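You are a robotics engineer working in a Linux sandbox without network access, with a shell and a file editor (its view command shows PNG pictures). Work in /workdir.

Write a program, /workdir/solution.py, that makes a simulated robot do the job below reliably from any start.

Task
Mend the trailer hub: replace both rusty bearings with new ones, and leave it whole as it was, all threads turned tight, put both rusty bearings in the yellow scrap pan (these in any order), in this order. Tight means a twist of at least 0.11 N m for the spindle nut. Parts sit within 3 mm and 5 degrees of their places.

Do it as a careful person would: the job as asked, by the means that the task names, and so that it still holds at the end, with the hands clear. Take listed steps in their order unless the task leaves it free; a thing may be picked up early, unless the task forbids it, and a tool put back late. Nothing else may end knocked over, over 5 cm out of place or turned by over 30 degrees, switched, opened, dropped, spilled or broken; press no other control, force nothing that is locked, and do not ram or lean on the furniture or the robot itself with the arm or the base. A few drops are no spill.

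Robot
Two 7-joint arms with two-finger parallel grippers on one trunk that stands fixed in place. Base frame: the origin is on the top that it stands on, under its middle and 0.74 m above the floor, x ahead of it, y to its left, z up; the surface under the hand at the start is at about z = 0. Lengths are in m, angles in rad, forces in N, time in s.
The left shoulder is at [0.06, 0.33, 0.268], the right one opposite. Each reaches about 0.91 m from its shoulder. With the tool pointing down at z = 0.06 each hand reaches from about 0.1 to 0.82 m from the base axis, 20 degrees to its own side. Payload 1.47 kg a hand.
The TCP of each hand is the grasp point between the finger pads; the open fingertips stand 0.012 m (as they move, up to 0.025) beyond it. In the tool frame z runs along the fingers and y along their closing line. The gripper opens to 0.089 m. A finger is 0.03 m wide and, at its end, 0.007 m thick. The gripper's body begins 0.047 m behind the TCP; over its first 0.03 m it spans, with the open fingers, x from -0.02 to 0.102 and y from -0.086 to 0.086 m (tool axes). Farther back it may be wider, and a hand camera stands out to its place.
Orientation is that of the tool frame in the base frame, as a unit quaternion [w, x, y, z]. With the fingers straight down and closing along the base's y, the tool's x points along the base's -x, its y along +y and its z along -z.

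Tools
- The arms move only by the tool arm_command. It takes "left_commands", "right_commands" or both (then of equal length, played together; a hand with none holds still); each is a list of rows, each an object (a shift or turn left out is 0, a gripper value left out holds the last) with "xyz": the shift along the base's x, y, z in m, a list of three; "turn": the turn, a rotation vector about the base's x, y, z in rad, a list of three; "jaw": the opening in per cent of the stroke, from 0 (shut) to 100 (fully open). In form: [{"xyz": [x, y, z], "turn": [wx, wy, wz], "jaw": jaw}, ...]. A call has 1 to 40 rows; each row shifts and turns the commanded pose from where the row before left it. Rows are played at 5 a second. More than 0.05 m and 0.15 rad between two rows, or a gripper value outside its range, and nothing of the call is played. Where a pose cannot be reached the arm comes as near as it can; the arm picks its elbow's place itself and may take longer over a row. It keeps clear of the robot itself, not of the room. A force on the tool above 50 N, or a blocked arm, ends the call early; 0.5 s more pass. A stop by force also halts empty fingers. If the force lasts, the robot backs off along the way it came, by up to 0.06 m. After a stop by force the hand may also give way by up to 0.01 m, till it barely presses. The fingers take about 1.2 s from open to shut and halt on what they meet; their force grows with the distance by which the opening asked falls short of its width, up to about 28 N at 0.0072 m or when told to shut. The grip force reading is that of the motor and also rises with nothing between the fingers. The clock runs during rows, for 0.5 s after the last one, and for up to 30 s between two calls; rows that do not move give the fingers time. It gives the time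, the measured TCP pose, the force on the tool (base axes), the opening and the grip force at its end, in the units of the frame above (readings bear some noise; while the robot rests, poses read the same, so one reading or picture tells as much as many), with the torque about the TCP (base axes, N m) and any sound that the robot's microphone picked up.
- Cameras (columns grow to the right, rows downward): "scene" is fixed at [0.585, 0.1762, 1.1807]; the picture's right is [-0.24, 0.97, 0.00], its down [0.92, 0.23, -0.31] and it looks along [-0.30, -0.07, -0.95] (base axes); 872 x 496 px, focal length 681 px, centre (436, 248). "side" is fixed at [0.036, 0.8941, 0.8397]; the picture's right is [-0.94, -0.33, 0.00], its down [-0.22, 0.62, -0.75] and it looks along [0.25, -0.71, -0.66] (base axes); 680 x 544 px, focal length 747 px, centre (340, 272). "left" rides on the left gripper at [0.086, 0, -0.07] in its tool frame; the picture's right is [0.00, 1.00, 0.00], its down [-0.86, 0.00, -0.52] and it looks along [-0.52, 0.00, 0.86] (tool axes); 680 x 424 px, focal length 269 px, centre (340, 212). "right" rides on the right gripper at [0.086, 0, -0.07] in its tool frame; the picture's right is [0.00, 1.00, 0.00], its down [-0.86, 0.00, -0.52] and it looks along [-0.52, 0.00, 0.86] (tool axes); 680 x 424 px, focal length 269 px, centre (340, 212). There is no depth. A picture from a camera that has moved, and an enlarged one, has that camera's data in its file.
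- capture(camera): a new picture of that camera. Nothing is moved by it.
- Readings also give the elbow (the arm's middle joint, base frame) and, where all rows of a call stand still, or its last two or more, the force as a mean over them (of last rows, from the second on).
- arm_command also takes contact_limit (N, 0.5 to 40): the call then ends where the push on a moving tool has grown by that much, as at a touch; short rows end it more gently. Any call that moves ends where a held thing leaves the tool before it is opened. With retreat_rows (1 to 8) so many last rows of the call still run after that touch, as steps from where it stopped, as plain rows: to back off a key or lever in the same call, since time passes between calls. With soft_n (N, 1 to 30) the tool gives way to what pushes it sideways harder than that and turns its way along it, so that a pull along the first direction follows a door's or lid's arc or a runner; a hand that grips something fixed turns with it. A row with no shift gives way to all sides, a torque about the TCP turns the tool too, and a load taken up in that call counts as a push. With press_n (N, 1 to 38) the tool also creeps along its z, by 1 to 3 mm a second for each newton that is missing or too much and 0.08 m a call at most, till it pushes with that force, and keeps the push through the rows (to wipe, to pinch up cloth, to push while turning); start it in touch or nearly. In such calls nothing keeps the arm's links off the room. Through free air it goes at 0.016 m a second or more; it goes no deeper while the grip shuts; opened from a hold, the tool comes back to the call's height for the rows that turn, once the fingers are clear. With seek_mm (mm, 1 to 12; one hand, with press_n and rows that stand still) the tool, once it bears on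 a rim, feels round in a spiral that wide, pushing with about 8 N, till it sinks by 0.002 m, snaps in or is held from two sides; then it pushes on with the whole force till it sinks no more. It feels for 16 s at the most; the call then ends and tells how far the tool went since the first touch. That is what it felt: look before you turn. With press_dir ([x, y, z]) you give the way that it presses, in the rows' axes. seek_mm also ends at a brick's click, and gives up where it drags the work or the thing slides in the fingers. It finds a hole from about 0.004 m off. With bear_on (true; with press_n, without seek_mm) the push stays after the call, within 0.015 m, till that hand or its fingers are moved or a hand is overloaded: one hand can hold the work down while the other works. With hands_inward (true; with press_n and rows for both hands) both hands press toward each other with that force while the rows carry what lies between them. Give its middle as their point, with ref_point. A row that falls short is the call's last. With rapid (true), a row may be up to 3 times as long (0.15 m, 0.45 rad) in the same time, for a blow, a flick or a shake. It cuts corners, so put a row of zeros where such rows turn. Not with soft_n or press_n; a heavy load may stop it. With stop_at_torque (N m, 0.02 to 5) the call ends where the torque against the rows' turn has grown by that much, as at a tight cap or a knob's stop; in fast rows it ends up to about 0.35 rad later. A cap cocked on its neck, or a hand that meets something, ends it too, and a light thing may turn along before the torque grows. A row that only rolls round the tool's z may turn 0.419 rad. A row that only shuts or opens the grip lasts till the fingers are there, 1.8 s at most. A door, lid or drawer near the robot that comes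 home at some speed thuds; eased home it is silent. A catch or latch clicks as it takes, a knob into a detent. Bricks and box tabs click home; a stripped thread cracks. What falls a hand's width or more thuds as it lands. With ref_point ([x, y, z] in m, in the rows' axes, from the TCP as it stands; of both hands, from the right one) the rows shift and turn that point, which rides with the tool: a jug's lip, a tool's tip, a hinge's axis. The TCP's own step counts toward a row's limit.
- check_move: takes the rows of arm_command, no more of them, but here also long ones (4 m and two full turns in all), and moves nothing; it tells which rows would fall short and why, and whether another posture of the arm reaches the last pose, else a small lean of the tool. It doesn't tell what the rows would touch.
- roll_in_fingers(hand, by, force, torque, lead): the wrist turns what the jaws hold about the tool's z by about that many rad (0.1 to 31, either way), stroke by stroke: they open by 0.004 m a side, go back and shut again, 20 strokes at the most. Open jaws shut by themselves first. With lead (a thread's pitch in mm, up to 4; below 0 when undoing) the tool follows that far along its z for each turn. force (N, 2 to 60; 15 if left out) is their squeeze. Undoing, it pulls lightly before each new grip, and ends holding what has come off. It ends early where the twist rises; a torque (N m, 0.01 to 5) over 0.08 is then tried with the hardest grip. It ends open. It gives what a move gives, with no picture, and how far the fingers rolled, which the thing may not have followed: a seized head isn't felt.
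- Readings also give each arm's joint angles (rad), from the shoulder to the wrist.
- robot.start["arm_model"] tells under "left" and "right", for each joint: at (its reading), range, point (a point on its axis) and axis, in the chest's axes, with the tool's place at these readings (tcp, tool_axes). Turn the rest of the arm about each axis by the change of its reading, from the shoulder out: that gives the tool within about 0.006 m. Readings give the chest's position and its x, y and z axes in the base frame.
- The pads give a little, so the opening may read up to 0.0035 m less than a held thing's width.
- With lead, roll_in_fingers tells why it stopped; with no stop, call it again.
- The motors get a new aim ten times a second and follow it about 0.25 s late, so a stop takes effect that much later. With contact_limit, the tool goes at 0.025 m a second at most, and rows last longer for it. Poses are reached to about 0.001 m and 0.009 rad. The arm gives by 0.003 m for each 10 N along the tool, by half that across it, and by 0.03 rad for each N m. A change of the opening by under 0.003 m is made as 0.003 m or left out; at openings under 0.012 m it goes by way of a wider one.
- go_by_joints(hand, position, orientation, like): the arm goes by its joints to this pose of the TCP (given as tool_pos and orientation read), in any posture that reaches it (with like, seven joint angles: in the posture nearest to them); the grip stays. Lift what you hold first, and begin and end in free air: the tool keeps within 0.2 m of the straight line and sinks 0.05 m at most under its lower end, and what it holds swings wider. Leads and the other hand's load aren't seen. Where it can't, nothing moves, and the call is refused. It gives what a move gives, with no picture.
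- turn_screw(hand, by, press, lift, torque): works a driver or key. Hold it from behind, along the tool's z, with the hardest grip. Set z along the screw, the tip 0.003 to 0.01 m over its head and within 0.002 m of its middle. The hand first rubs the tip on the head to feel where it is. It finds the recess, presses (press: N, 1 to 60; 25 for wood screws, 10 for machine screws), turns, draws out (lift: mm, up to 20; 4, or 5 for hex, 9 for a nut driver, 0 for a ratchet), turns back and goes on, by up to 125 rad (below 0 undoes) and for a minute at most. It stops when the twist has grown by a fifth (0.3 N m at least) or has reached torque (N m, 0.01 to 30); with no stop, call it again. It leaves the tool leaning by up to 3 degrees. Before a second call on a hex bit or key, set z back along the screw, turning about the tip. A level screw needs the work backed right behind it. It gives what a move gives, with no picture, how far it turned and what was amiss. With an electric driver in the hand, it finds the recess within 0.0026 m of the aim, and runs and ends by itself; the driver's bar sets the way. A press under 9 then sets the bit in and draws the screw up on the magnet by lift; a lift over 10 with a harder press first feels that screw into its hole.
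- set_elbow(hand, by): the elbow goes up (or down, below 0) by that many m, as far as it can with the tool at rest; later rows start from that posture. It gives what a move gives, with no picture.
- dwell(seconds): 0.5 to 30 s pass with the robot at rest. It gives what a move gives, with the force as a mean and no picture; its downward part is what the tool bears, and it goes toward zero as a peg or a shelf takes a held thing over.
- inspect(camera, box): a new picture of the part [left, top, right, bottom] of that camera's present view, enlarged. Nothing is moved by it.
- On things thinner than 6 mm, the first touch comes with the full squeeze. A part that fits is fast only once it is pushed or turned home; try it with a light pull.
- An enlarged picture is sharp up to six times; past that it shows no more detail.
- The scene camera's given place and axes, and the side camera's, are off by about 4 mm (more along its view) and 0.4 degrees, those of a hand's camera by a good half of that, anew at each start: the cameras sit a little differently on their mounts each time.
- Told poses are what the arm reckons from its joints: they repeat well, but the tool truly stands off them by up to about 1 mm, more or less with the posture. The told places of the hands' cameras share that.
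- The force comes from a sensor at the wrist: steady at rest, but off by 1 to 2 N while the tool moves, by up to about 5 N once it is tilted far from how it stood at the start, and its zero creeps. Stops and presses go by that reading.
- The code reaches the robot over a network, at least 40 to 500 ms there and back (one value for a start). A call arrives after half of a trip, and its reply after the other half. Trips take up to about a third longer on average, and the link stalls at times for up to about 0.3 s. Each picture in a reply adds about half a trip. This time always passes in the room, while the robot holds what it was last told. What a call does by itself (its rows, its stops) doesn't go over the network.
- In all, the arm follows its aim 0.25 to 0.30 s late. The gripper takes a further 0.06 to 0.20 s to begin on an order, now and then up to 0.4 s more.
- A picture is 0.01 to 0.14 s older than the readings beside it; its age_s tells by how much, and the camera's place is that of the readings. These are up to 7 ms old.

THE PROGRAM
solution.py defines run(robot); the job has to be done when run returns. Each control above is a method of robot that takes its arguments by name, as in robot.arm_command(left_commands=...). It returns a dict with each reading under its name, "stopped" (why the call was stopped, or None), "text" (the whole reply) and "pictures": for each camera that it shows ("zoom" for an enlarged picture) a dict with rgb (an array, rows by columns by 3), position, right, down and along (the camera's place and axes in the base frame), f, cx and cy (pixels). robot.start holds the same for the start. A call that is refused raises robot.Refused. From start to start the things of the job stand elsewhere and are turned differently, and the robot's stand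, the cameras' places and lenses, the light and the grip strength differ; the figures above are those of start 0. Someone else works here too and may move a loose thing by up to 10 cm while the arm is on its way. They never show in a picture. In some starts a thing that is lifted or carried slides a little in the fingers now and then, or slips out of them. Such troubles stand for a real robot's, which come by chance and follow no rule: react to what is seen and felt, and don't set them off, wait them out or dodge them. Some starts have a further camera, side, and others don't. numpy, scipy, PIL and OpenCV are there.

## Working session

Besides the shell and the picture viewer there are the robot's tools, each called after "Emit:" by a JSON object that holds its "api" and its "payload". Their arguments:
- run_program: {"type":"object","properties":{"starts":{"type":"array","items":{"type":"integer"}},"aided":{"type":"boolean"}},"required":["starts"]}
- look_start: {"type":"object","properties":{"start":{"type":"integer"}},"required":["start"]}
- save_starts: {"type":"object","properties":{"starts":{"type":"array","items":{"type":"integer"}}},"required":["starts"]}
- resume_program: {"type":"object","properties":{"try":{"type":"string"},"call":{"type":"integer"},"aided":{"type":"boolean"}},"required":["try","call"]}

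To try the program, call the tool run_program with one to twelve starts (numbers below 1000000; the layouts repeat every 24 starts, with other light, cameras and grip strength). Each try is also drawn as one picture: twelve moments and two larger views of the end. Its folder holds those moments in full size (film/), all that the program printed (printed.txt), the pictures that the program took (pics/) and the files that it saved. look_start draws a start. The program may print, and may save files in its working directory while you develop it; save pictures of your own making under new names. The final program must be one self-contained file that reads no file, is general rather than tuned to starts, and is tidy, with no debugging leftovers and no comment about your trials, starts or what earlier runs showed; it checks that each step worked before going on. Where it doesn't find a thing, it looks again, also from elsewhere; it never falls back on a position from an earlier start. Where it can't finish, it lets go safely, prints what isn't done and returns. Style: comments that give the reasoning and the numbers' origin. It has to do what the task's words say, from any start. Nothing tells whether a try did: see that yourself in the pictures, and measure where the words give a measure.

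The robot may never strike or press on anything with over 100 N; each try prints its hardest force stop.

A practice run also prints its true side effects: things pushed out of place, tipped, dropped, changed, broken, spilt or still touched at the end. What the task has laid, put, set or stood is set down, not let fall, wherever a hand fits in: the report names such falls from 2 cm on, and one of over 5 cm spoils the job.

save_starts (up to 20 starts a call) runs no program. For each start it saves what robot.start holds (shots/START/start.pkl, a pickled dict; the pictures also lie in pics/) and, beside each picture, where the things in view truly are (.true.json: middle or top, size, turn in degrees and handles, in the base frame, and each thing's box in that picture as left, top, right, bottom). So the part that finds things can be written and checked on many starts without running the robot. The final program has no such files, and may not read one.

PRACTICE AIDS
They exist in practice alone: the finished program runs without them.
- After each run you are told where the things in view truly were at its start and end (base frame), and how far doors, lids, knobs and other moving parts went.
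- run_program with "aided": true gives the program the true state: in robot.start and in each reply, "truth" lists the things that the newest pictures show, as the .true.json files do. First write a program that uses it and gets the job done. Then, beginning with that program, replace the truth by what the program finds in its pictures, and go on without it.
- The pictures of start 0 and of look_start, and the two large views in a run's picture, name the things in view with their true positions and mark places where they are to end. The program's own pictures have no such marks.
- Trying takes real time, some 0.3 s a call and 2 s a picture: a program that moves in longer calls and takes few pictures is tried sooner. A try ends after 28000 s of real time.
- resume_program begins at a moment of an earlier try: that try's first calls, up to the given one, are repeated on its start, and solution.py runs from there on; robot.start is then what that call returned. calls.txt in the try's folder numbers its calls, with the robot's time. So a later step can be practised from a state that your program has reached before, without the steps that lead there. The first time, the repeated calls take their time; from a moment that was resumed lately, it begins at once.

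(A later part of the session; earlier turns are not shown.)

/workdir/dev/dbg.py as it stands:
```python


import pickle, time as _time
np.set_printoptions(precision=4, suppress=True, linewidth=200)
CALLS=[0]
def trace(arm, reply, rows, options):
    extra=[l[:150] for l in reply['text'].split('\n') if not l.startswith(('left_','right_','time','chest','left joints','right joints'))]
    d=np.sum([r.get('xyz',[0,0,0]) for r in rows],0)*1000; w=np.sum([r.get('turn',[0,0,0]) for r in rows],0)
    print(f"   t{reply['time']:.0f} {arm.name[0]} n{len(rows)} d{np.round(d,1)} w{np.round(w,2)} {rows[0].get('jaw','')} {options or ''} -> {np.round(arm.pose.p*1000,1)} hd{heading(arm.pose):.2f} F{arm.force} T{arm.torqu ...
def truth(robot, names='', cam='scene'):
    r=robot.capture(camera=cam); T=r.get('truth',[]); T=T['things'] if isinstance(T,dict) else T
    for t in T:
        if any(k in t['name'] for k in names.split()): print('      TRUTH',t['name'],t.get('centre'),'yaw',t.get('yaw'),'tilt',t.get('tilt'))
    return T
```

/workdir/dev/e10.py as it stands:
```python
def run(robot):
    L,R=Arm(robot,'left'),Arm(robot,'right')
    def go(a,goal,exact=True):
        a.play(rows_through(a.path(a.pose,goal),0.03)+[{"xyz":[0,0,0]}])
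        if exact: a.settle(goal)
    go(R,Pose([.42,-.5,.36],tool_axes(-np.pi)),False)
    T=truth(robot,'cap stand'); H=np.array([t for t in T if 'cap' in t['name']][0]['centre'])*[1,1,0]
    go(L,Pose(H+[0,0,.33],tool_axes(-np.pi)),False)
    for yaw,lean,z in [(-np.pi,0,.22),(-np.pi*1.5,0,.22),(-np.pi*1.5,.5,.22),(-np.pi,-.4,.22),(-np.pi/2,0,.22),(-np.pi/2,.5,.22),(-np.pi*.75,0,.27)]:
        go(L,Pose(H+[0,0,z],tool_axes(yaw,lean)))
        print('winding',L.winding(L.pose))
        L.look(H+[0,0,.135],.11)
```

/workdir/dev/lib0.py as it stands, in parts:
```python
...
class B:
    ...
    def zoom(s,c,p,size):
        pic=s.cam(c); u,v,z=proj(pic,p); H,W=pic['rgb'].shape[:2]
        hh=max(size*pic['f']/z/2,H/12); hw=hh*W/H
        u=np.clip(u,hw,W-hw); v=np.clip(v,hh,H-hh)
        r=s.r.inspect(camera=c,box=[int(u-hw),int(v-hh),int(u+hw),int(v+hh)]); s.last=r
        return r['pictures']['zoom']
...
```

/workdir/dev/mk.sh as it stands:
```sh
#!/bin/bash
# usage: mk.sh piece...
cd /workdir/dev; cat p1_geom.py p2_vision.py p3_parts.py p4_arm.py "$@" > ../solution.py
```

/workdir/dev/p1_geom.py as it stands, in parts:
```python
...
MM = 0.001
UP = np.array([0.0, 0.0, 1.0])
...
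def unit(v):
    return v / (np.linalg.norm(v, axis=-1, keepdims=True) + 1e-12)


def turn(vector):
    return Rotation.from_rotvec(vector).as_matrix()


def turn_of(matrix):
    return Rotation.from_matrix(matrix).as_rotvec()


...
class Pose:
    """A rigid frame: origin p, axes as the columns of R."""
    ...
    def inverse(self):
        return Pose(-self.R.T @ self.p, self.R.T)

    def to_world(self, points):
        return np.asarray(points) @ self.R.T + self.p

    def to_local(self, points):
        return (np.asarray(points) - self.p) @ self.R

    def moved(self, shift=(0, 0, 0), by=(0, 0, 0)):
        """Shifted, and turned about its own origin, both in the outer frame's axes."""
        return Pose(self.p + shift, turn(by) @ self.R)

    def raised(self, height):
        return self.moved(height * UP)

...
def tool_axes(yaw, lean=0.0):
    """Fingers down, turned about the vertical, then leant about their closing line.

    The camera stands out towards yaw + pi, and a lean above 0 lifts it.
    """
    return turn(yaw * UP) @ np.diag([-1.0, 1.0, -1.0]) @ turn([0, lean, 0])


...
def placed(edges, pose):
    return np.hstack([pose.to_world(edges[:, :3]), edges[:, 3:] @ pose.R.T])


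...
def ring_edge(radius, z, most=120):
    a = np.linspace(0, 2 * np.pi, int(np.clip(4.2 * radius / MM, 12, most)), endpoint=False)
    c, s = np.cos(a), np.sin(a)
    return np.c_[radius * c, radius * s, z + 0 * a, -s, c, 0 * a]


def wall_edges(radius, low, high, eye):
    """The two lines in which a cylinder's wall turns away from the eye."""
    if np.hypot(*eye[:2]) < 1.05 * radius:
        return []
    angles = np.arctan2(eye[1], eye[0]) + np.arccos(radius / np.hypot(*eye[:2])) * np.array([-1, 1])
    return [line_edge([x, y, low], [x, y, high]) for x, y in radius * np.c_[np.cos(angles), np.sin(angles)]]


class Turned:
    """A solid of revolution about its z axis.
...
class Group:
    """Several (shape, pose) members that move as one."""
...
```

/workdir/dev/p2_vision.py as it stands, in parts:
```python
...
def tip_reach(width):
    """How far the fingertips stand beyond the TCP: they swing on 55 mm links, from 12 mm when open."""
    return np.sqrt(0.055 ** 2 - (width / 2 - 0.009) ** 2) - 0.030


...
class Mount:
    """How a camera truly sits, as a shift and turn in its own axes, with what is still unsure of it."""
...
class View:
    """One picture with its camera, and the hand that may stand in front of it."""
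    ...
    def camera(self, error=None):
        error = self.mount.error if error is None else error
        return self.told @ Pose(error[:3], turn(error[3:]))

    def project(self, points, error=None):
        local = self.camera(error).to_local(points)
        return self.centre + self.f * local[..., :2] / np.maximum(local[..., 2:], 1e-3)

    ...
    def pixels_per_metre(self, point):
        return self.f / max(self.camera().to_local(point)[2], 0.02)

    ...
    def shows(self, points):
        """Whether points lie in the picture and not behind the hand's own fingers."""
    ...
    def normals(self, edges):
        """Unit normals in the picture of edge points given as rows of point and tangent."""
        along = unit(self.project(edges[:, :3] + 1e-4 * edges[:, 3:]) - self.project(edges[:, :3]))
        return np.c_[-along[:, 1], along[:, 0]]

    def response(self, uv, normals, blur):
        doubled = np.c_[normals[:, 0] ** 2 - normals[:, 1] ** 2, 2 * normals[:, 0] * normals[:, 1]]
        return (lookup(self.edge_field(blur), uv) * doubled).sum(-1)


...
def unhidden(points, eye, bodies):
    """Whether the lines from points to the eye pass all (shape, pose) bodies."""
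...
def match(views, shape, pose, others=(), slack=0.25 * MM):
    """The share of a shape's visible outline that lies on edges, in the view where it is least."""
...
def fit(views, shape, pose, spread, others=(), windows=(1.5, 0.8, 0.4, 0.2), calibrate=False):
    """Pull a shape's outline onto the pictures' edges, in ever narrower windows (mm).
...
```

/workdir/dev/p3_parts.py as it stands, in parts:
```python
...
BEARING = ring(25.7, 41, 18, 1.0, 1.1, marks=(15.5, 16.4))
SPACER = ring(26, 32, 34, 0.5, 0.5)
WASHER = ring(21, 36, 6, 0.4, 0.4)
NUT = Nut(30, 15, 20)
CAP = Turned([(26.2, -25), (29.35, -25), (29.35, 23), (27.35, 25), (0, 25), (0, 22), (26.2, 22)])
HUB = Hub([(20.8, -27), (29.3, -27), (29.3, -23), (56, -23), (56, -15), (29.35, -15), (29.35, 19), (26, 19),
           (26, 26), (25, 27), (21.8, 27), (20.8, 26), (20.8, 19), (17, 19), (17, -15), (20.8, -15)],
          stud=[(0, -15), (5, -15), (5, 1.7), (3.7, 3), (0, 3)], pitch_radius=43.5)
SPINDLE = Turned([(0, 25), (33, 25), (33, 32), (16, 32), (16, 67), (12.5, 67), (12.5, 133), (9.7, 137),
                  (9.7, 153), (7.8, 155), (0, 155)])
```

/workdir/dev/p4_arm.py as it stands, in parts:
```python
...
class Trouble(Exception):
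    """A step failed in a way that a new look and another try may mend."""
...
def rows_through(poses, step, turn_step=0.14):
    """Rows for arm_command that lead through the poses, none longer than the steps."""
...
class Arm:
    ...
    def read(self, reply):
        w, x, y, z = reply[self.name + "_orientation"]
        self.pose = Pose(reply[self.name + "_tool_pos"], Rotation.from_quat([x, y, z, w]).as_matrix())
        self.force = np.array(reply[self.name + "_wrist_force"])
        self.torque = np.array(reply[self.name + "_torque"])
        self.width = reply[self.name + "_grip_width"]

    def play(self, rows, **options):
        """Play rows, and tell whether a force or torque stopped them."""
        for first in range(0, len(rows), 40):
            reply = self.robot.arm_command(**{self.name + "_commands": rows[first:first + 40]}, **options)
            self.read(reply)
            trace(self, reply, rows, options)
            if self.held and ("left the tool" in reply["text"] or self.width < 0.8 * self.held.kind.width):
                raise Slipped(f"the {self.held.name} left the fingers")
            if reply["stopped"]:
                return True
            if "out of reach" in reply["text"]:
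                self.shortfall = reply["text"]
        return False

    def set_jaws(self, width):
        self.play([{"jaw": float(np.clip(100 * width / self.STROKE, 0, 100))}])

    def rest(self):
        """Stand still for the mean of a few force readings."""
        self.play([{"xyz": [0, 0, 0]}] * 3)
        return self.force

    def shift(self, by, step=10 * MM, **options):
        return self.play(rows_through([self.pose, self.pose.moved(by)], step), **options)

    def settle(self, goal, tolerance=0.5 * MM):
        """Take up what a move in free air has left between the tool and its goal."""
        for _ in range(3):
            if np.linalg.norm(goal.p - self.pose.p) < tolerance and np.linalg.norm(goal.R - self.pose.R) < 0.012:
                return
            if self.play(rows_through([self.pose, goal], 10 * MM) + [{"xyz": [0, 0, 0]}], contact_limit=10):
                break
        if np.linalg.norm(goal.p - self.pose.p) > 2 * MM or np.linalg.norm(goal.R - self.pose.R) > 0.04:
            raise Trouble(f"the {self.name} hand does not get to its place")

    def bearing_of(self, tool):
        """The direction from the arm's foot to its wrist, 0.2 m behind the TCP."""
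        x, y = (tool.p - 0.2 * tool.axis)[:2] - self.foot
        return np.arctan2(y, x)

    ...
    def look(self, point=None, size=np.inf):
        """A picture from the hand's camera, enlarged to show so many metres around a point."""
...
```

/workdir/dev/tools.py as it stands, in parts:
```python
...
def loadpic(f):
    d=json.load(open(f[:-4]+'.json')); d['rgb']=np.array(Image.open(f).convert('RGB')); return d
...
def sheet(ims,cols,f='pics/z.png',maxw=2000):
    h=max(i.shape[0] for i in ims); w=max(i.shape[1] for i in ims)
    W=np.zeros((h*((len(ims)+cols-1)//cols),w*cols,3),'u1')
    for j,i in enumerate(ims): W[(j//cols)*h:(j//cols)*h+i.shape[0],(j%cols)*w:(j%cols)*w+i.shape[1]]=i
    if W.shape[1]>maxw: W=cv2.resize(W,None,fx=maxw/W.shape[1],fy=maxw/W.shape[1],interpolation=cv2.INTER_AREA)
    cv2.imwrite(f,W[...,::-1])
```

View /workdir/pics/z.png

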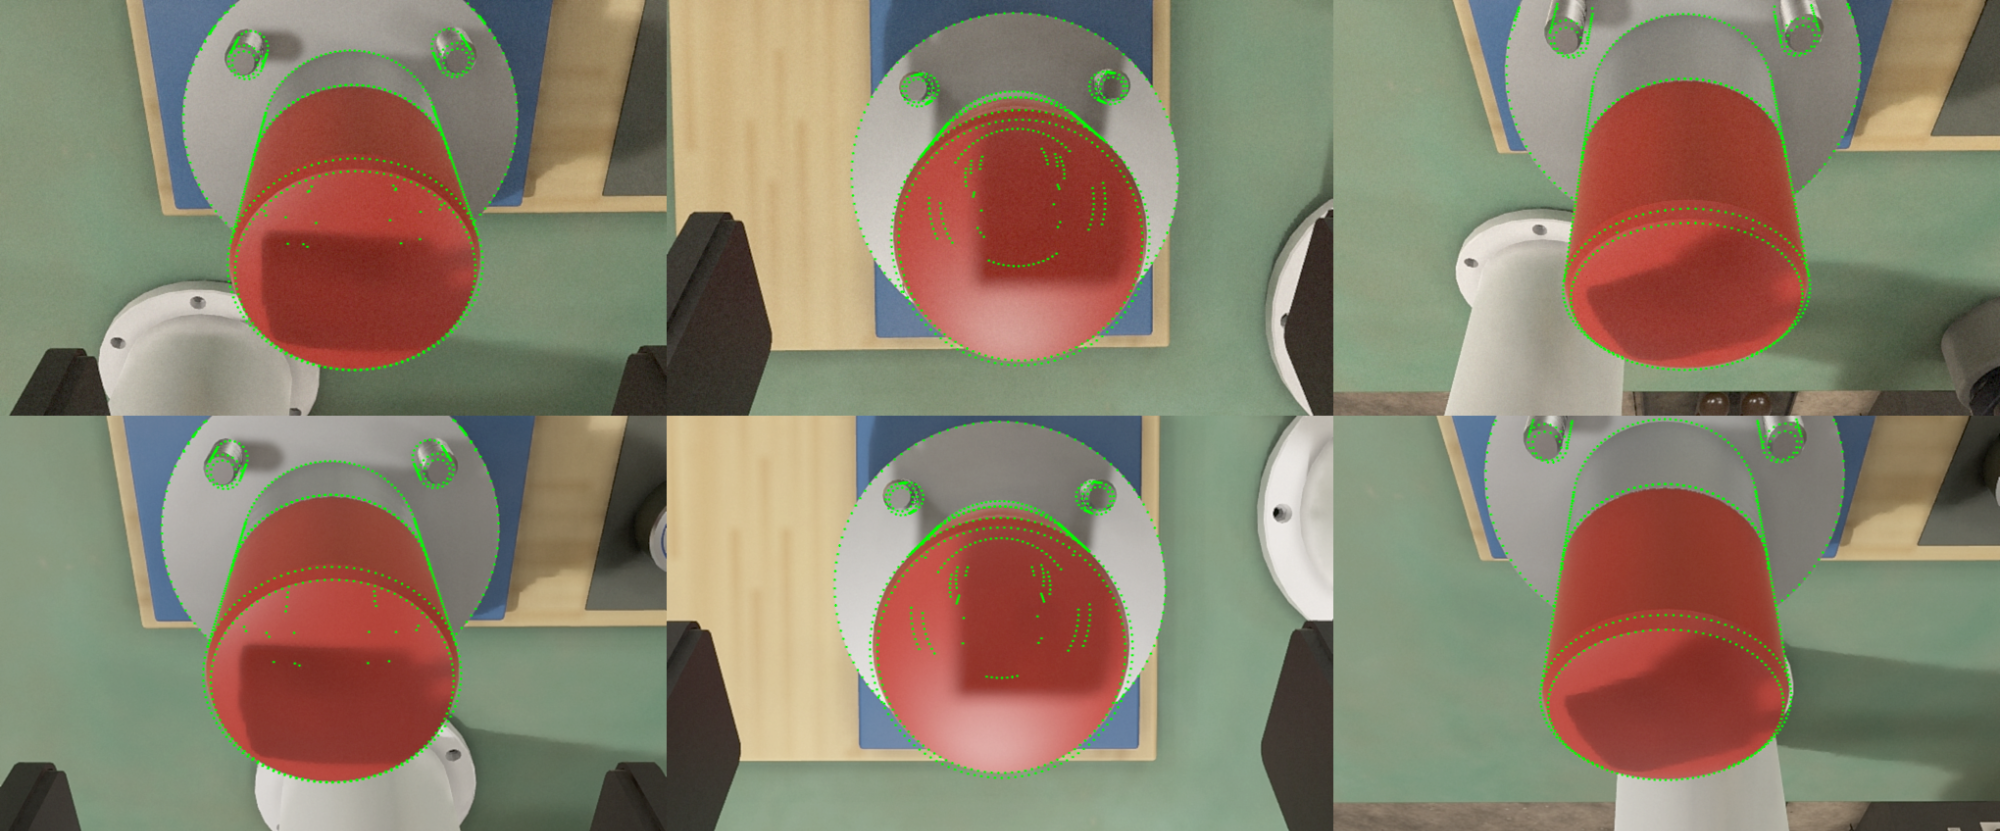

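```bash
cd /workdir; cat > dev/bundle.py <<'EOF'
# joint refinement of ring radii/heights, poses and camera mounts
def ring_pts(r,z,c=(0,0)):
    e=ring_edge(r*MM,z*MM); rad=np.c_[e[:,4],-e[:,3],0*e[:,0]]
    e[:,:2]+=np.array(c)*MM
    return e,rad
def bundle(obs,rings,walls,poses,mounts,spreads,windows=(1,.6,.4,.25,.2,.2),fix=(),sig=1.0):
    """obs: list of (view, posekey, shapekey, bodiesfn); rings[shapekey]={name:[r,z,centres]}; walls[shapekey]={name:[ringname,z0,z1]}"""
    idx={};n=0
    for k in poses: idx['p',k]=n;n+=6
    for k in mounts: idx['m',id(k)]=n;n+=6
    for s in rings:
        for k in rings[s]: idx['r',s,k]=n;n+=2
    tot=np.zeros(n); prior=np.zeros(n)
    for k in poses: prior[idx['p',k]:][:6]=1/np.array(spreads[k])**2
    for k in mounts: prior[idx['m',id(k)]:][:6]=1/np.array([.0025]*3+[.005]*3)**2; tot[idx['m',id(k)]:][:6]=k.error
    for s in rings:
        for k in rings[s]: prior[idx['r',s,k]:][:2]=[1/(1e-6 if (s,k,c) in fix else sig*MM)**2 for c in 'rz']
    for w in windows:
      vis={}
      for it in range(4):
        A=np.diag(prior); b=-prior*tot; stat={}
        for oi,(v,pk,items,bodies) in enumerate(obs):
            P=poses[pk]; eye=v.camera().p; reach=max(w*MM*v.pixels_per_metre(P.to_world([0,0,items[0][1]*MM])),.8)
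            for s,z0 in items:
                sets=[]
                for k,(r,z,cs) in rings[s].items():
                    for c in cs: e,rad=ring_pts(r,z+z0,c); sets.append((k,e,rad,1,c))
                for k,(za,zb) in walls[s].items():
                    r=rings[s][k][0]
                    for c in rings[s][k][2]:
                        c3=np.r_[c,0]*MM
                        for e in wall_edges(r*MM,(za+z0)*MM,(zb+z0)*MM,P.to_local(eye)-c3):
                            rad=unit(e[:,:3]*[1,1,0]); e[:,:3]+=c3; sets.append((k,e,rad,0,c))
                for si,(k,e,rad,hz,c) in enumerate(sets):
                    key=(oi,s,z0,si,len(e))
                    if key not in vis:
                        W=P.to_world(e[:,:3]); vis[key]=v.shows(W)&unhidden(W+rad@P.R.T*0,eye,bodies(P))
                    e,rad=e[vis[key]],rad[vis[key]]
                    if len(e)<3: continue
                    W=P.to_world(e[:,:3]); N=v.normals(placed(e,P)); uv=v.project(W)
                    sl=lambda u:((u-uv)*N).sum(1)/1e-5
                    J=[sl(v.project(P.moved(1e-5*d[:3],1e-5*d[3:]).to_world(e[:,:3]))) for d in np.eye(6)]
                    J+=[sl(v.project(W,v.mount.error+1e-5*d)) for d in np.eye(6)]
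                    J+=[sl(v.project(P.to_world(e[:,:3]+1e-5*rad))),hz*sl(v.project(P.to_world(e[:,:3]+1e-5*UP)))]
                    J=np.column_stack(J)
                    I=np.r_[idx['p',pk]+np.arange(6),idx['m',id(v.mount)]+np.arange(6),idx['r',s,k]+np.arange(2)]
                    off=np.arange(-3*reach,3*reach+.01,min(reach/2,1.))[:,None]
                    f=v.response(uv+off[...,None]*N,N,.7); q=np.clip(v.response(uv,N,1.),0,1)
                    f=np.maximum(f,0)**2*np.exp(-.5*(off/reach)**2)*(off[1]-off[0]); T=f.sum(0)+1e-9
                    wt=T/(T+.3)/9
                    A[np.ix_(I,I)]+=J.T@(J*wt[:,None]); b[I]+=J.T@(wt*(f*off).sum(0)/T)
                    stat.setdefault((s,k),[]).append(q)
        d=1.3*np.linalg.solve(A,b); tot+=d
        for k in poses: x=d[idx['p',k]:][:6]; poses[k]=poses[k].moved(x[:3],x[3:])
        for m in mounts: m.error=m.error+d[idx['m',id(m)]:][:6]
        for s in rings:
            for k in rings[s]: x=d[idx['r',s,k]:][:2]/MM; rings[s][k][0]+=x[0]; rings[s][k][1]+=x[1]
    C=np.sqrt(np.diag(np.linalg.inv(A)))/MM
    for s in rings:
        for k in rings[s]:
            q=np.concatenate(stat.get((s,k),[[0]])); print(f'{s:8s}{k:10s} r {rings[s][k][0]:6.2f} z {rings[s][k][1]:7.2f} +-',C[idx['r',s,k]:][:2].round(2),'match',q.mean().round(2),len(q))
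    for k in poses: print(k,poses[k].p*1000,turn_of(poses[k].R))
    for m in mounts: print('mount',m.error*1000)
def section(obs,rr,zz,step=.1,blur=.9):
    """obs: (view,pose,bodies): mean edge response of every circle"""
    R,Z=np.meshgrid(np.arange(*rr,step),np.arange(*zz,step)); out=np.zeros(R.shape); cnt=0
    for v,P,ang in obs:
        eye=P.to_local(v.camera().p); a0=np.arctan2(eye[1],eye[0])
        for a in a0+np.array(ang):
            c,s=np.cos(a),np.sin(a)
            e=np.c_[R.ravel()*c*MM,R.ravel()*s*MM,Z.ravel()*MM,-s+0*R.ravel(),c+0*R.ravel(),0*R.ravel()]
            e=placed(e,P); out+=np.clip(v.response(v.project(e[:,:3]),v.normals(e),blur),0,1).reshape(R.shape); cnt+=1
    out/=cnt
    im=cv2.applyColorMap(np.clip(out*400,0,255).astype('u1')[::-1],cv2.COLORMAP_INFERNO)[...,::-1].copy()
    k=4; im=cv2.resize(im,None,fx=k,fy=k,interpolation=cv2.INTER_NEAREST)
    for r in range(int(np.ceil(rr[0])),int(rr[1])+1):
        x=int((r-rr[0])/step*k+k/2); im[::3,min(x,im.shape[1]-1)]=(0,160,160); cv2.putText(im,str(r),(x+2,12),0,.4,(0,255,255))
    for z in range(int(np.ceil(zz[0])),int(zz[1])+1):
        y=im.shape[0]-1-int((z-zz[0])/step*k+k/2); im[max(y,0),::3]=(0,160,160); cv2.putText(im,str(z),(2,y-2),0,.4,(0,255,255))
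    return im
EOF
cat > dev/t5.py <<'EOF'
for f in ('p1_geom','p2_vision','p3_parts','tools','bundle'): exec(open(f'dev/{f}.py').read())
CAP=Turned([(0,-25),(29.35,-25),(29.35,23.8),(28.1,25),(0,25)])
G=Group([(CAP,Pose([0,0,.144])),(HUB,Pose([0,0,.1]))])
O=[(0,0)]
rings={'cap':{'foot':[29.35,-25,O]},'hub':{'fl_top':[56,-15,O],'root':[29.35,-15,O]}}
walls={'cap':{'foot':(-25,22)},'hub':{'root':(-15,19)}}
poses={};mounts=[];obs=[];spreads={}
for D,y in (('runs/017_start2',.25),('runs/017_start0',.35)):
    m=Mount(.0025,.005); mounts.append(m)
    vs=[View(loadpic(f),m) for f in sorted(glob.glob(D+'/pics/*zoom.png'))]
    poses[D]=fit(vs,G,Pose([.24,y,0]),np.array([.005,.005,.001,.003,.003,.1]),windows=(4,2.5,1.5,.8),calibrate=True)
    spreads[D]=[.005,.005,.005,.003,.003,.1]
    obs+=[(v,D,[('cap',144),('hub',100)],lambda P:[(G,P)]) for v in vs]
bundle(obs,rings,walls,poses,mounts,spreads,fix={('cap','foot','z')})
ims=[section([(o[0],poses[o[1]],np.linspace(-1.5,1.5,15)) for o in obs],(22,33),(163,174)),
section([(o[0],poses[o[1]],np.linspace(-3,3,21)) for o in obs],(22,33),(163,174)),
section([(o[0],poses[o[1]],np.linspace(-1.,1.,15)) for o in obs],(24,35),(113,124)),
section([(o[0],poses[o[1]],np.linspace(-1.5,1.5,15)) for o in obs],(50,61),(75,90)),
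section([(o[0],poses[o[1]],np.linspace(-1.,1.,15)) for o in obs],(24,35),(80,91))]
sheet(ims,3)
EOF
time python dev/t5.py
```

```text
cap     foot       r  29.32 z  -25.00 +- [0.18 0.  ] match 0.81 1532
hub     fl_top     r  55.97 z  -14.82 +- [0.32 0.35] match 0.82 938
hub     root       r  29.34 z  -14.98 +- [0.18 0.35] match 0.66 1281
runs/017_start2 [241.1523 250.1976  -2.0627] [-0.0011  0.0007  0.0087]
runs/017_start0 [239.2496 349.084   -1.8195] [-0.0001  0.0009  0.0063]
mount [-3.4642 -0.6699 -2.2194  0.185  -2.3814  5.3619]
mount [-1.1197  0.0179 -1.4483  1.7765  3.3382 -1.1602]
real	0m11.883s
user	0m11.378s
sys	0m0.692s
```

View /workdir/pics/z.png

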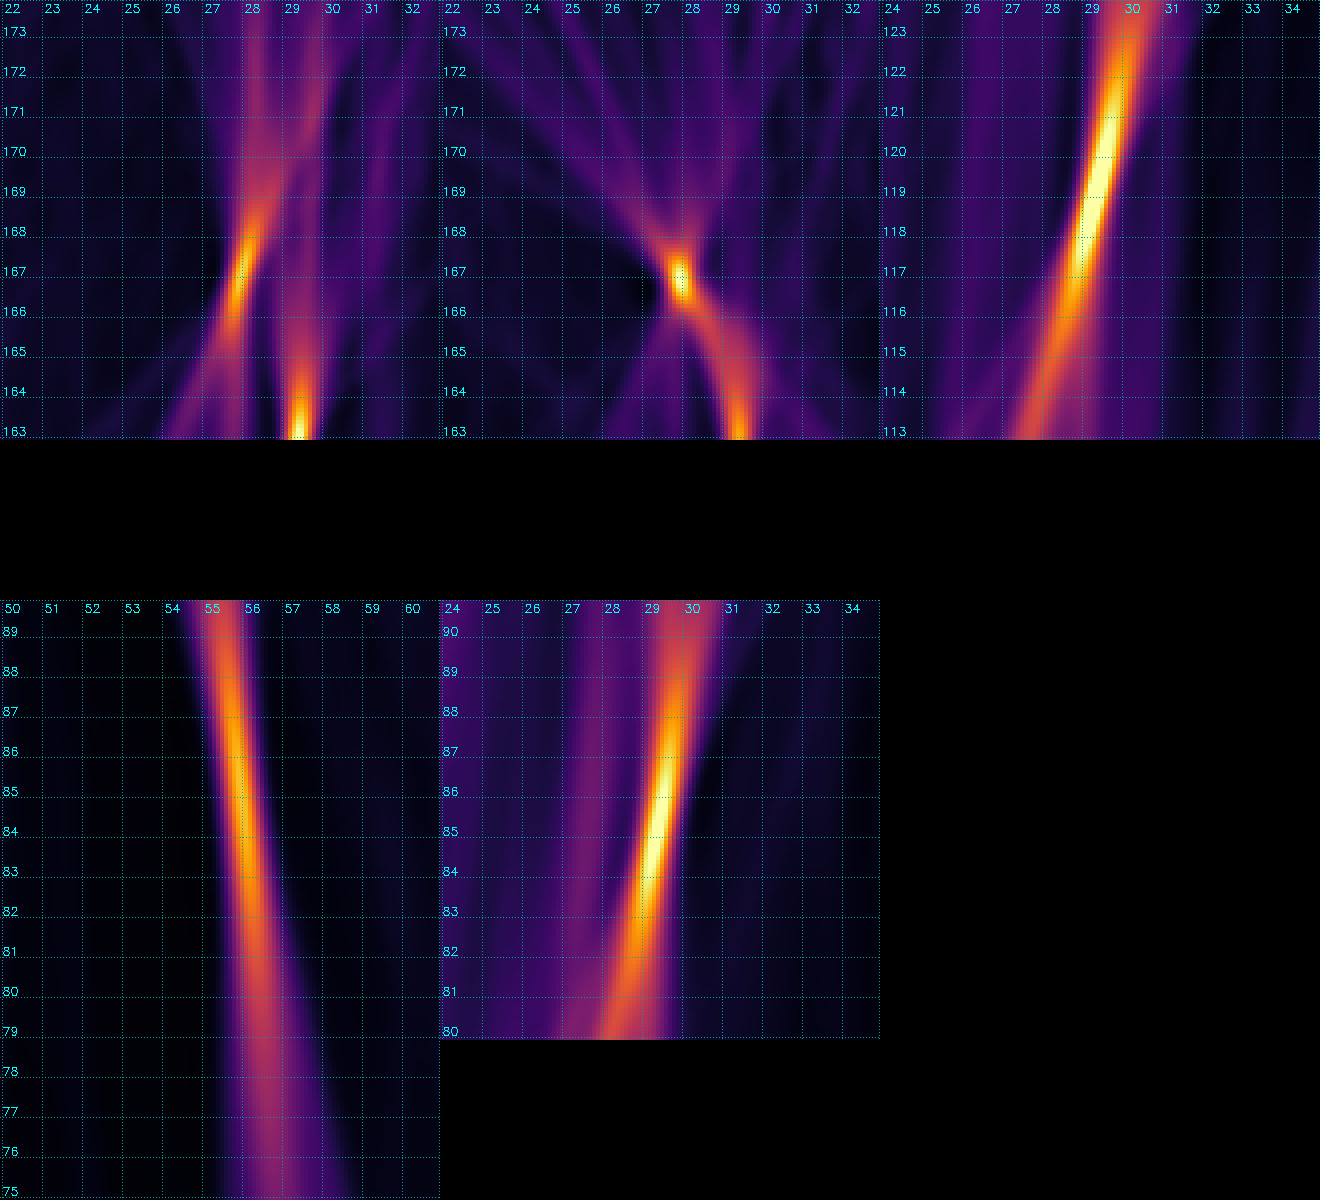

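```bash
cd /workdir; python - <<'EOF'
s=open('dev/p3_parts.py').read()
s=s.replace("CAP = Turned([(26.2, -25), (29.35, -25), (29.35, 23), (27.35, 25), (0, 25), (0, 22), (26.2, 22)])","CAP = Turned([(26.2, -25), (29.35, -25), (29.35, 19.5), (27.85, 23), (0, 25), (0, 15), (26.2, 15)])")
open('dev/p3_parts.py','w').write(s)
s=open('dev/p4_arm.py').read()
a=s.index('    def settle('); b=s.index('    def bearing_of')
s=s[:a]+'''    def settle(self, goal):
        """Take up what a move in free air has left between the tool and its goal.

        Every move overshoots by some 0.3 mm, so a small remainder is only halved.
        """
        for _ in range(3):
            miss, by = goal.p - self.pose.p, turn_of(goal.R @ self.pose.R.T)
            if np.linalg.norm(miss) < 0.5 * MM and np.linalg.norm(by) < 0.012:
                return
            share = 0.5 if np.linalg.norm(miss) < 1.2 * MM else 0.9
            if self.play(rows_through([self.pose, self.pose.moved(share * miss, share * by)], 10 * MM), contact_limit=10):
                break
        if np.linalg.norm(goal.p - self.pose.p) > 2 * MM or np.linalg.norm(goal.R - self.pose.R) > 0.04:
            raise Trouble(f"the {self.name} hand does not get to its place")

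'''+s[b:]
s=s.replace("self.held.kind.width","self.held.width")
open('dev/p4_arm.py','w').write(s)
EOF
cat > dev/e11.py <<'EOF'


class P:
    def __init__(s,name,shape,width,seat,depth): s.name,s.shape,s.width,s.seat,s.depth=name,shape,width*MM,seat*MM,depth*MM
def grip_on(part,pose,yaw,lean=0):
    t=tip_reach(part.width); R=tool_axes(yaw,lean); x=-11*MM if lean else 0
    low=(15*MM+x)*abs(np.sin(lean))
    ref=pose.p+pose.axis*(part.shape.foot+part.depth+low)
    return Pose(ref-R@[x,0,t],R)
class X:
    def __init__(s,robot):
        s.robot=robot; s.L,s.R=Arm(robot,'left'),Arm(robot,'right')
        s.stack=[P('inner',BEARING,41,76,2),P('spacer',SPACER,32,102,14),P('hub',HUB,58.7,100,25),P('outer',BEARING,41,128,10.5),P('washer',WASHER,36,140,1.7),P('nut',NUT,30,151,2.5),P('cap',CAP,58.7,144,15)]
        s.parts={p.name:p for p in s.stack}
    def go(s,goal,exact=True,a=None,over=None):
        a=a or s.L
        if over:
            hi=lambda p:Pose([*p.p[:2],max(over,p.p[2])],p.R)
            path=[a.pose]+a.path(hi(a.pose),hi(goal))+[goal]
        else: path=a.path(a.pose,goal)
        a.play(rows_through(path,0.025)+[{"xyz":[0,0,0]}])
        if exact: a.settle(goal)
    def group(s): return Group([(SPINDLE,Pose())]+[(p.shape,Pose([0,0,p.seat],turn(UP*getattr(p,'yaw',0)))) for p in s.stack])
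    def survey(s,calibrate=False,yaws=(-np.pi*1.5,-np.pi,-np.pi/2),tag=''):
        vs=[]
        for yaw in yaws:
            s.go(Pose(s.H.p*[1,1,0]+[0,0,.215 if calibrate else .2],tool_axes(yaw)),False,over=.2)
            vs.append(s.L.look(s.H.p+[0,0,.135],.11 if calibrate else .085))
        s.H=fit(vs,s.group(),s.H,np.array([.005,.005,.0003,1e-4,1e-4,.1]),windows=(4,2.5,1.5,.8,.4,.2) if calibrate else (1.5,.8,.4,.2),calibrate=calibrate)
        print('SPINDLE',tag,[p.name for p in s.stack],s.H.p*1000,s.H.yaw,match(vs,s.group(),s.H),s.L.mount.error*1000)
    def grab(s,p,pose,yaw,lean=0,over=.2):
        L=s.L; g=grip_on(p,pose,yaw,lean); L.set_jaws(p.width+.015)
        s.go(g.raised(.02),over=over); L.shift(g.p-L.pose.p,3*MM,contact_limit=6); L.rest()
        L.set_jaws(0); L.rest(); L.held=p; L.hold=L.pose.inverse()@pose
    def inhand(s):
        L=s.L; p=L.held; po=L.pose@L.hold
        v=L.look(po.p,2.6*p.shape.radius)
        q=fit([v],p.shape,po,np.array([.002,.002,.002,.05,.05,.05 if p.name in('hub','nut') else 1e-5]))
        h=L.pose.inverse()@q
        print('INHAND',p.name,(h.p-L.hold.p)*1000,turn_of(h.R@L.hold.R.T),match([v],p.shape,q))
        return h
    def release(s,p):
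        L=s.L; p.pose=L.pose@L.hold; L.held=None; L.set_jaws(p.width+.015); L.rest()
    def park(s,p,xy,over):
        L=s.L
        goal=Pose([*xy,.017-p.shape.foot+.008],(L.pose@L.hold).R)@L.hold.inverse()
        s.go(goal,False,over=over); L.shift(-.014*UP,1*MM,contact_limit=2.5); L.rest()
        s.release(p); print('PARKED',p.name,p.pose.p*1000); L.shift(.07*UP)
        s.find(p,True)
    def find(s,p,many=False):
        L=s.L; vs=[]
        for yaw in ((-np.pi*1.5,-np.pi*1.25,-np.pi*.9) if many else (-np.pi*1.25,)):
            s.go(Pose(p.pose.p+[0,0,.06+p.shape.top],tool_axes(yaw)),False,over=.11)
            vs.append(L.look(p.pose.p,3*p.shape.radius))
        q=fit(vs,p.shape,p.pose,np.array([.003,.003,.001,.003,.003,.05 if p.name in('hub','nut') else 1e-5]))
        print('FOUND',p.name,q.p*1000,(q.p-p.pose.p)*1000,match(vs,p.shape,q)); p.pose=q
def run(robot):
    x=X(robot); L=x.L; Y=-np.pi
    x.go(Pose([.42,-.5,.36],tool_axes(-np.pi)),False,x.R)
    T=truth(robot,'cap stand'); x.H=Pose(np.array([t for t in T if 'cap' in t['name']][0]['centre'])*[1,1,0])
    x.go(Pose(x.H.p+[0,0,.33],tool_axes(-np.pi)),False)
    x.survey(True)
    H=x.H.p
    p=x.stack.pop(); x.grab(p,x.H.raised(p.seat),Y)
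    for i in range(6): L.shift(1.5*MM*UP,.5*MM); L.rest()
    L.shift(.04*UP,4*MM); x.inhand(); x.park(p,(.34,.10),.21)
    x.survey()
    p=x.stack.pop(); pose=x.H.raised(p.seat)
    for k in range(10):
        x.grab(p,pose,-np.pi*1.5+(0),over=None) if k==0 else None
        if k: 
            L.held=None; L.set_jaws(.045); x.go(grip_on(p,pose,-np.pi*1.5+np.pi/6)); L.rest(); L.set_jaws(0); L.rest()
        else:
            L.held=None; L.set_jaws(.045); x.go(grip_on(p,pose,-np.pi*1.5+np.pi/6)); L.rest(); L.set_jaws(0); L.rest()
        break
EOF
python - <<'EOF'
s=open('/workdir/dev/e11.py').read()
s=s[:s.index("    for k in range(10):")]+'''    y0=-np.pi*4/3
    x.grab(p,pose,y0)
    for k in range(10):
        z0=L.pose.p[2]
        L.play([{'xyz':[0,0,.8*MM]}]+[{'xyz':[0,0,MM/16],'turn':[0,0,np.pi/16]}]*16,stop_at_torque=.5); L.rest()
        if k>=6:
            L.shift(1*MM*UP,.5*MM); f=L.rest()
            if f[2]>-2: break
        L.held=None; L.set_jaws(.045); pose=pose.raised(MM); x.go(grip_on(p,pose,y0)); L.rest(); L.set_jaws(0); L.rest(); L.held=p
    L.shift(.015*UP,2*MM); x.inhand(); x.go(Pose(L.pose.p,tool_axes(Y))); x.park(p,(.27,.12),.2)
    for xy,up,over in (((.2,.12),.03,.2),((.2,.05),.045,.2),((.3,-.01),.095,.22),((.2,-.02),.08,.2)):
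        x.survey()
        p=x.stack.pop(); x.grab(p,x.H.raised(p.seat),Y)
        L.shift(5*MM*UP,1*MM); L.rest(); L.shift(up*UP,5*MM); x.inhand(); x.park(p,xy,over)
    x.survey()
    p=x.stack.pop(); x.grab(p,x.H.raised(p.seat),-np.pi*1.5,.78,over=.2)
    L.shift(5*MM*UP,1*MM); L.rest(); L.shift(.1*UP,5*MM); x.inhand(); x.park(p,(.25,-.17),.2)
    x.survey()
    truth(robot,'bear hub nut washer spacer cap stand')
    print('STATE',{k:(v.pose.p.tolist(),v.pose.R.tolist()) for k,v in x.parts.items()},x.H.p.tolist(),L.mount.error.tolist())
'''
open('/workdir/dev/e11.py','w').write(s)
EOF
dev/mk.sh dbg.py e11.py
```

```text
(no output)
```

Emit:
{"api": "run_program", "payload": {"starts": [2], "aided": true}}

```text
start 2: the program ran to its end; ended at 662 s after 306 calls; force stops 0; side effects: none; picture: runs/018_start2/film.png
truly, at the start (base frame, m): new blue bearing middle [0.328, -0.108, 0.026], turned -158.0 degrees; new blue bearing middle [0.208, -0.092, 0.026], turned 151.0 degrees; hub body middle [0.24, 0.25, 0.1], turned -90.0 degrees; dust cap middle [0.24, 0.25, 0.144], turned -90.0 degrees; yellow scrap pan inside top [0.54, -0.27, 0.004], turned -90.0 degrees; axle stand middle [0.24, 0.25, 0.085], turned -90.0 degrees; hub leaflet middle [0.544, 0.214, 0.133], turned -85.0 degrees; hub board middle [0.28, 0.0, 0.009], turned -90.0 degrees
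truly, at the end (base frame, m): new blue bearing middle [0.328, -0.108, 0.026], turned -158.0 degrees; new blue bearing middle [0.208, -0.092, 0.026], turned 151.0 degrees; brass spacer middle [0.198, -0.019, 0.034], turned -91.0 degrees; hub body middle [0.299, -0.01, 0.044], turned -89.0 degrees; thrust washer middle [0.199, 0.121, 0.02], turned -91.0 degrees; spindle nut middle [0.271, 0.119, 0.025], turned 150.0 degrees; dust cap middle [0.338, 0.101, 0.042], turned -90.0 degrees; rusty bearing middle [0.249, -0.169, 0.024], turned -90.0 degrees; rusty bearing middle [0.2, 0.05, 0.026], turned -90.0 degrees; yellow scrap pan inside top [0.54, -0.27, 0.004], turned -90.0 degrees; axle stand middle [0.241, 0.251, 0.085], turned -90.0 degrees; hub board middle [0.28, 0.0, 0.009], turned -90.0 degrees; hub leaflet middle [0.544, 0.214, 0.133], turned -85.0 degrees; yellow scrap pan middle [0.54, -0.27, 0.014], turned -90.0 degrees
yaw -90.0 tilt 0
      TRUTH rusty bearing [0.249, -0.169, 0.024] yaw -90.0 tilt 0
      TRUTH rusty bearing [0.2, 0.05, 0.026] yaw -90.0 tilt 0
      TRUTH axle stand [0.241, 0.251, 0.085] yaw -90.0 tilt 0
      TRUTH hub board [0.28, 0.0, 0.009] yaw -90.0 tilt 0
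      TRUTH hub leaflet [0.544, 0.214, 0.133] yaw -85.0 tilt 0
STATE {'inner': ([0.25041869495025254, -0.16942142440962696, 0.023428413496886336], [[0.999827209606636, -0.018263926950399478, -0.003461199583707109], [0.01826791650728817, 0.999832495265413, 0.001124561167782598], [0.00344008091336985, -0.001187595759426043, 0.9999933777078832]]), 'spacer': ([0.19942622358037235, -0.019266196018363695, 0.03415346430393302], [[0.9998434281976463, -0.01760566815133754, -0.00177750919072117], [0.017610092679210973, 0.9998417923255077, 0.002504986057104404], [0.0017331260218806078, -0.0025358959485093217, 0.9999952827418392]]), 'hub': ([0.3002603194661887, -0.010123847754902961, 0.04381624105339127], [[0.9994700271442137, -0.03251727153497492, 0.0015138996882069918], [0.03251725879640378, 0.9994711735658593, 3.303410680437764e-05], [-0.001514173277054103, 1.6211268328768118e-05, 0.9999988535075839]]), 'outer': ([0.20098925384004981, 0.050202233879091056, 0.026065418465315564], [[0.9999789063044766, -0.005319713597292942, -0.0037266061433173336], [0.00532835124215985, 0.9999831320996713, 0.0023117502401885036], [0.0037142454341100657, -0.002331558143305595, 0.9999903840625073]]), 'washer': ([0.20024867829650522, 0.12095586429232726, 0.019950258582158716], [[0.9998666371987671, -0.015448064961272595, 0.005297650968325218], [0.015448653742855076, 0.9998806599612938, -7.023462223131277e-05], [-0.005295933757446841, 0.00015206683100550526, 0.9999859648821662]]), 'nut': ([0.27200814850217364, 0.11941135689379918, 0.024169420328696622], [[0.4945270795856524, -0.8691620517363711, 0.0005434868060568549], [0.8691587456799069, 0.4945232367378834, -0.0031373769966126816], [0.002458122172990802, 0.0020238941943400302, 0.9999949307309881]]), 'cap': ([0.3390771954852264, 0.1004023113879036, 0.04191307573016225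], [[0.9999912831490714, -0.004110824357804256, -0.000731265324277255], [0.004113930361664799, 0.9999823017025884, 0.004297890014197606], [0.0007135845111685314, -0.0043008609247510215, 0.9999904966510698]])} [0.2423762991959131, 0.2507286156921791, -0.00032169800623952206] [-0.0036762617264800342, 0.0006588908601173615, -0.0034999828153916878, 0.002824072339868443, -0.001247886600468548, 0.00043200784616521904]
```

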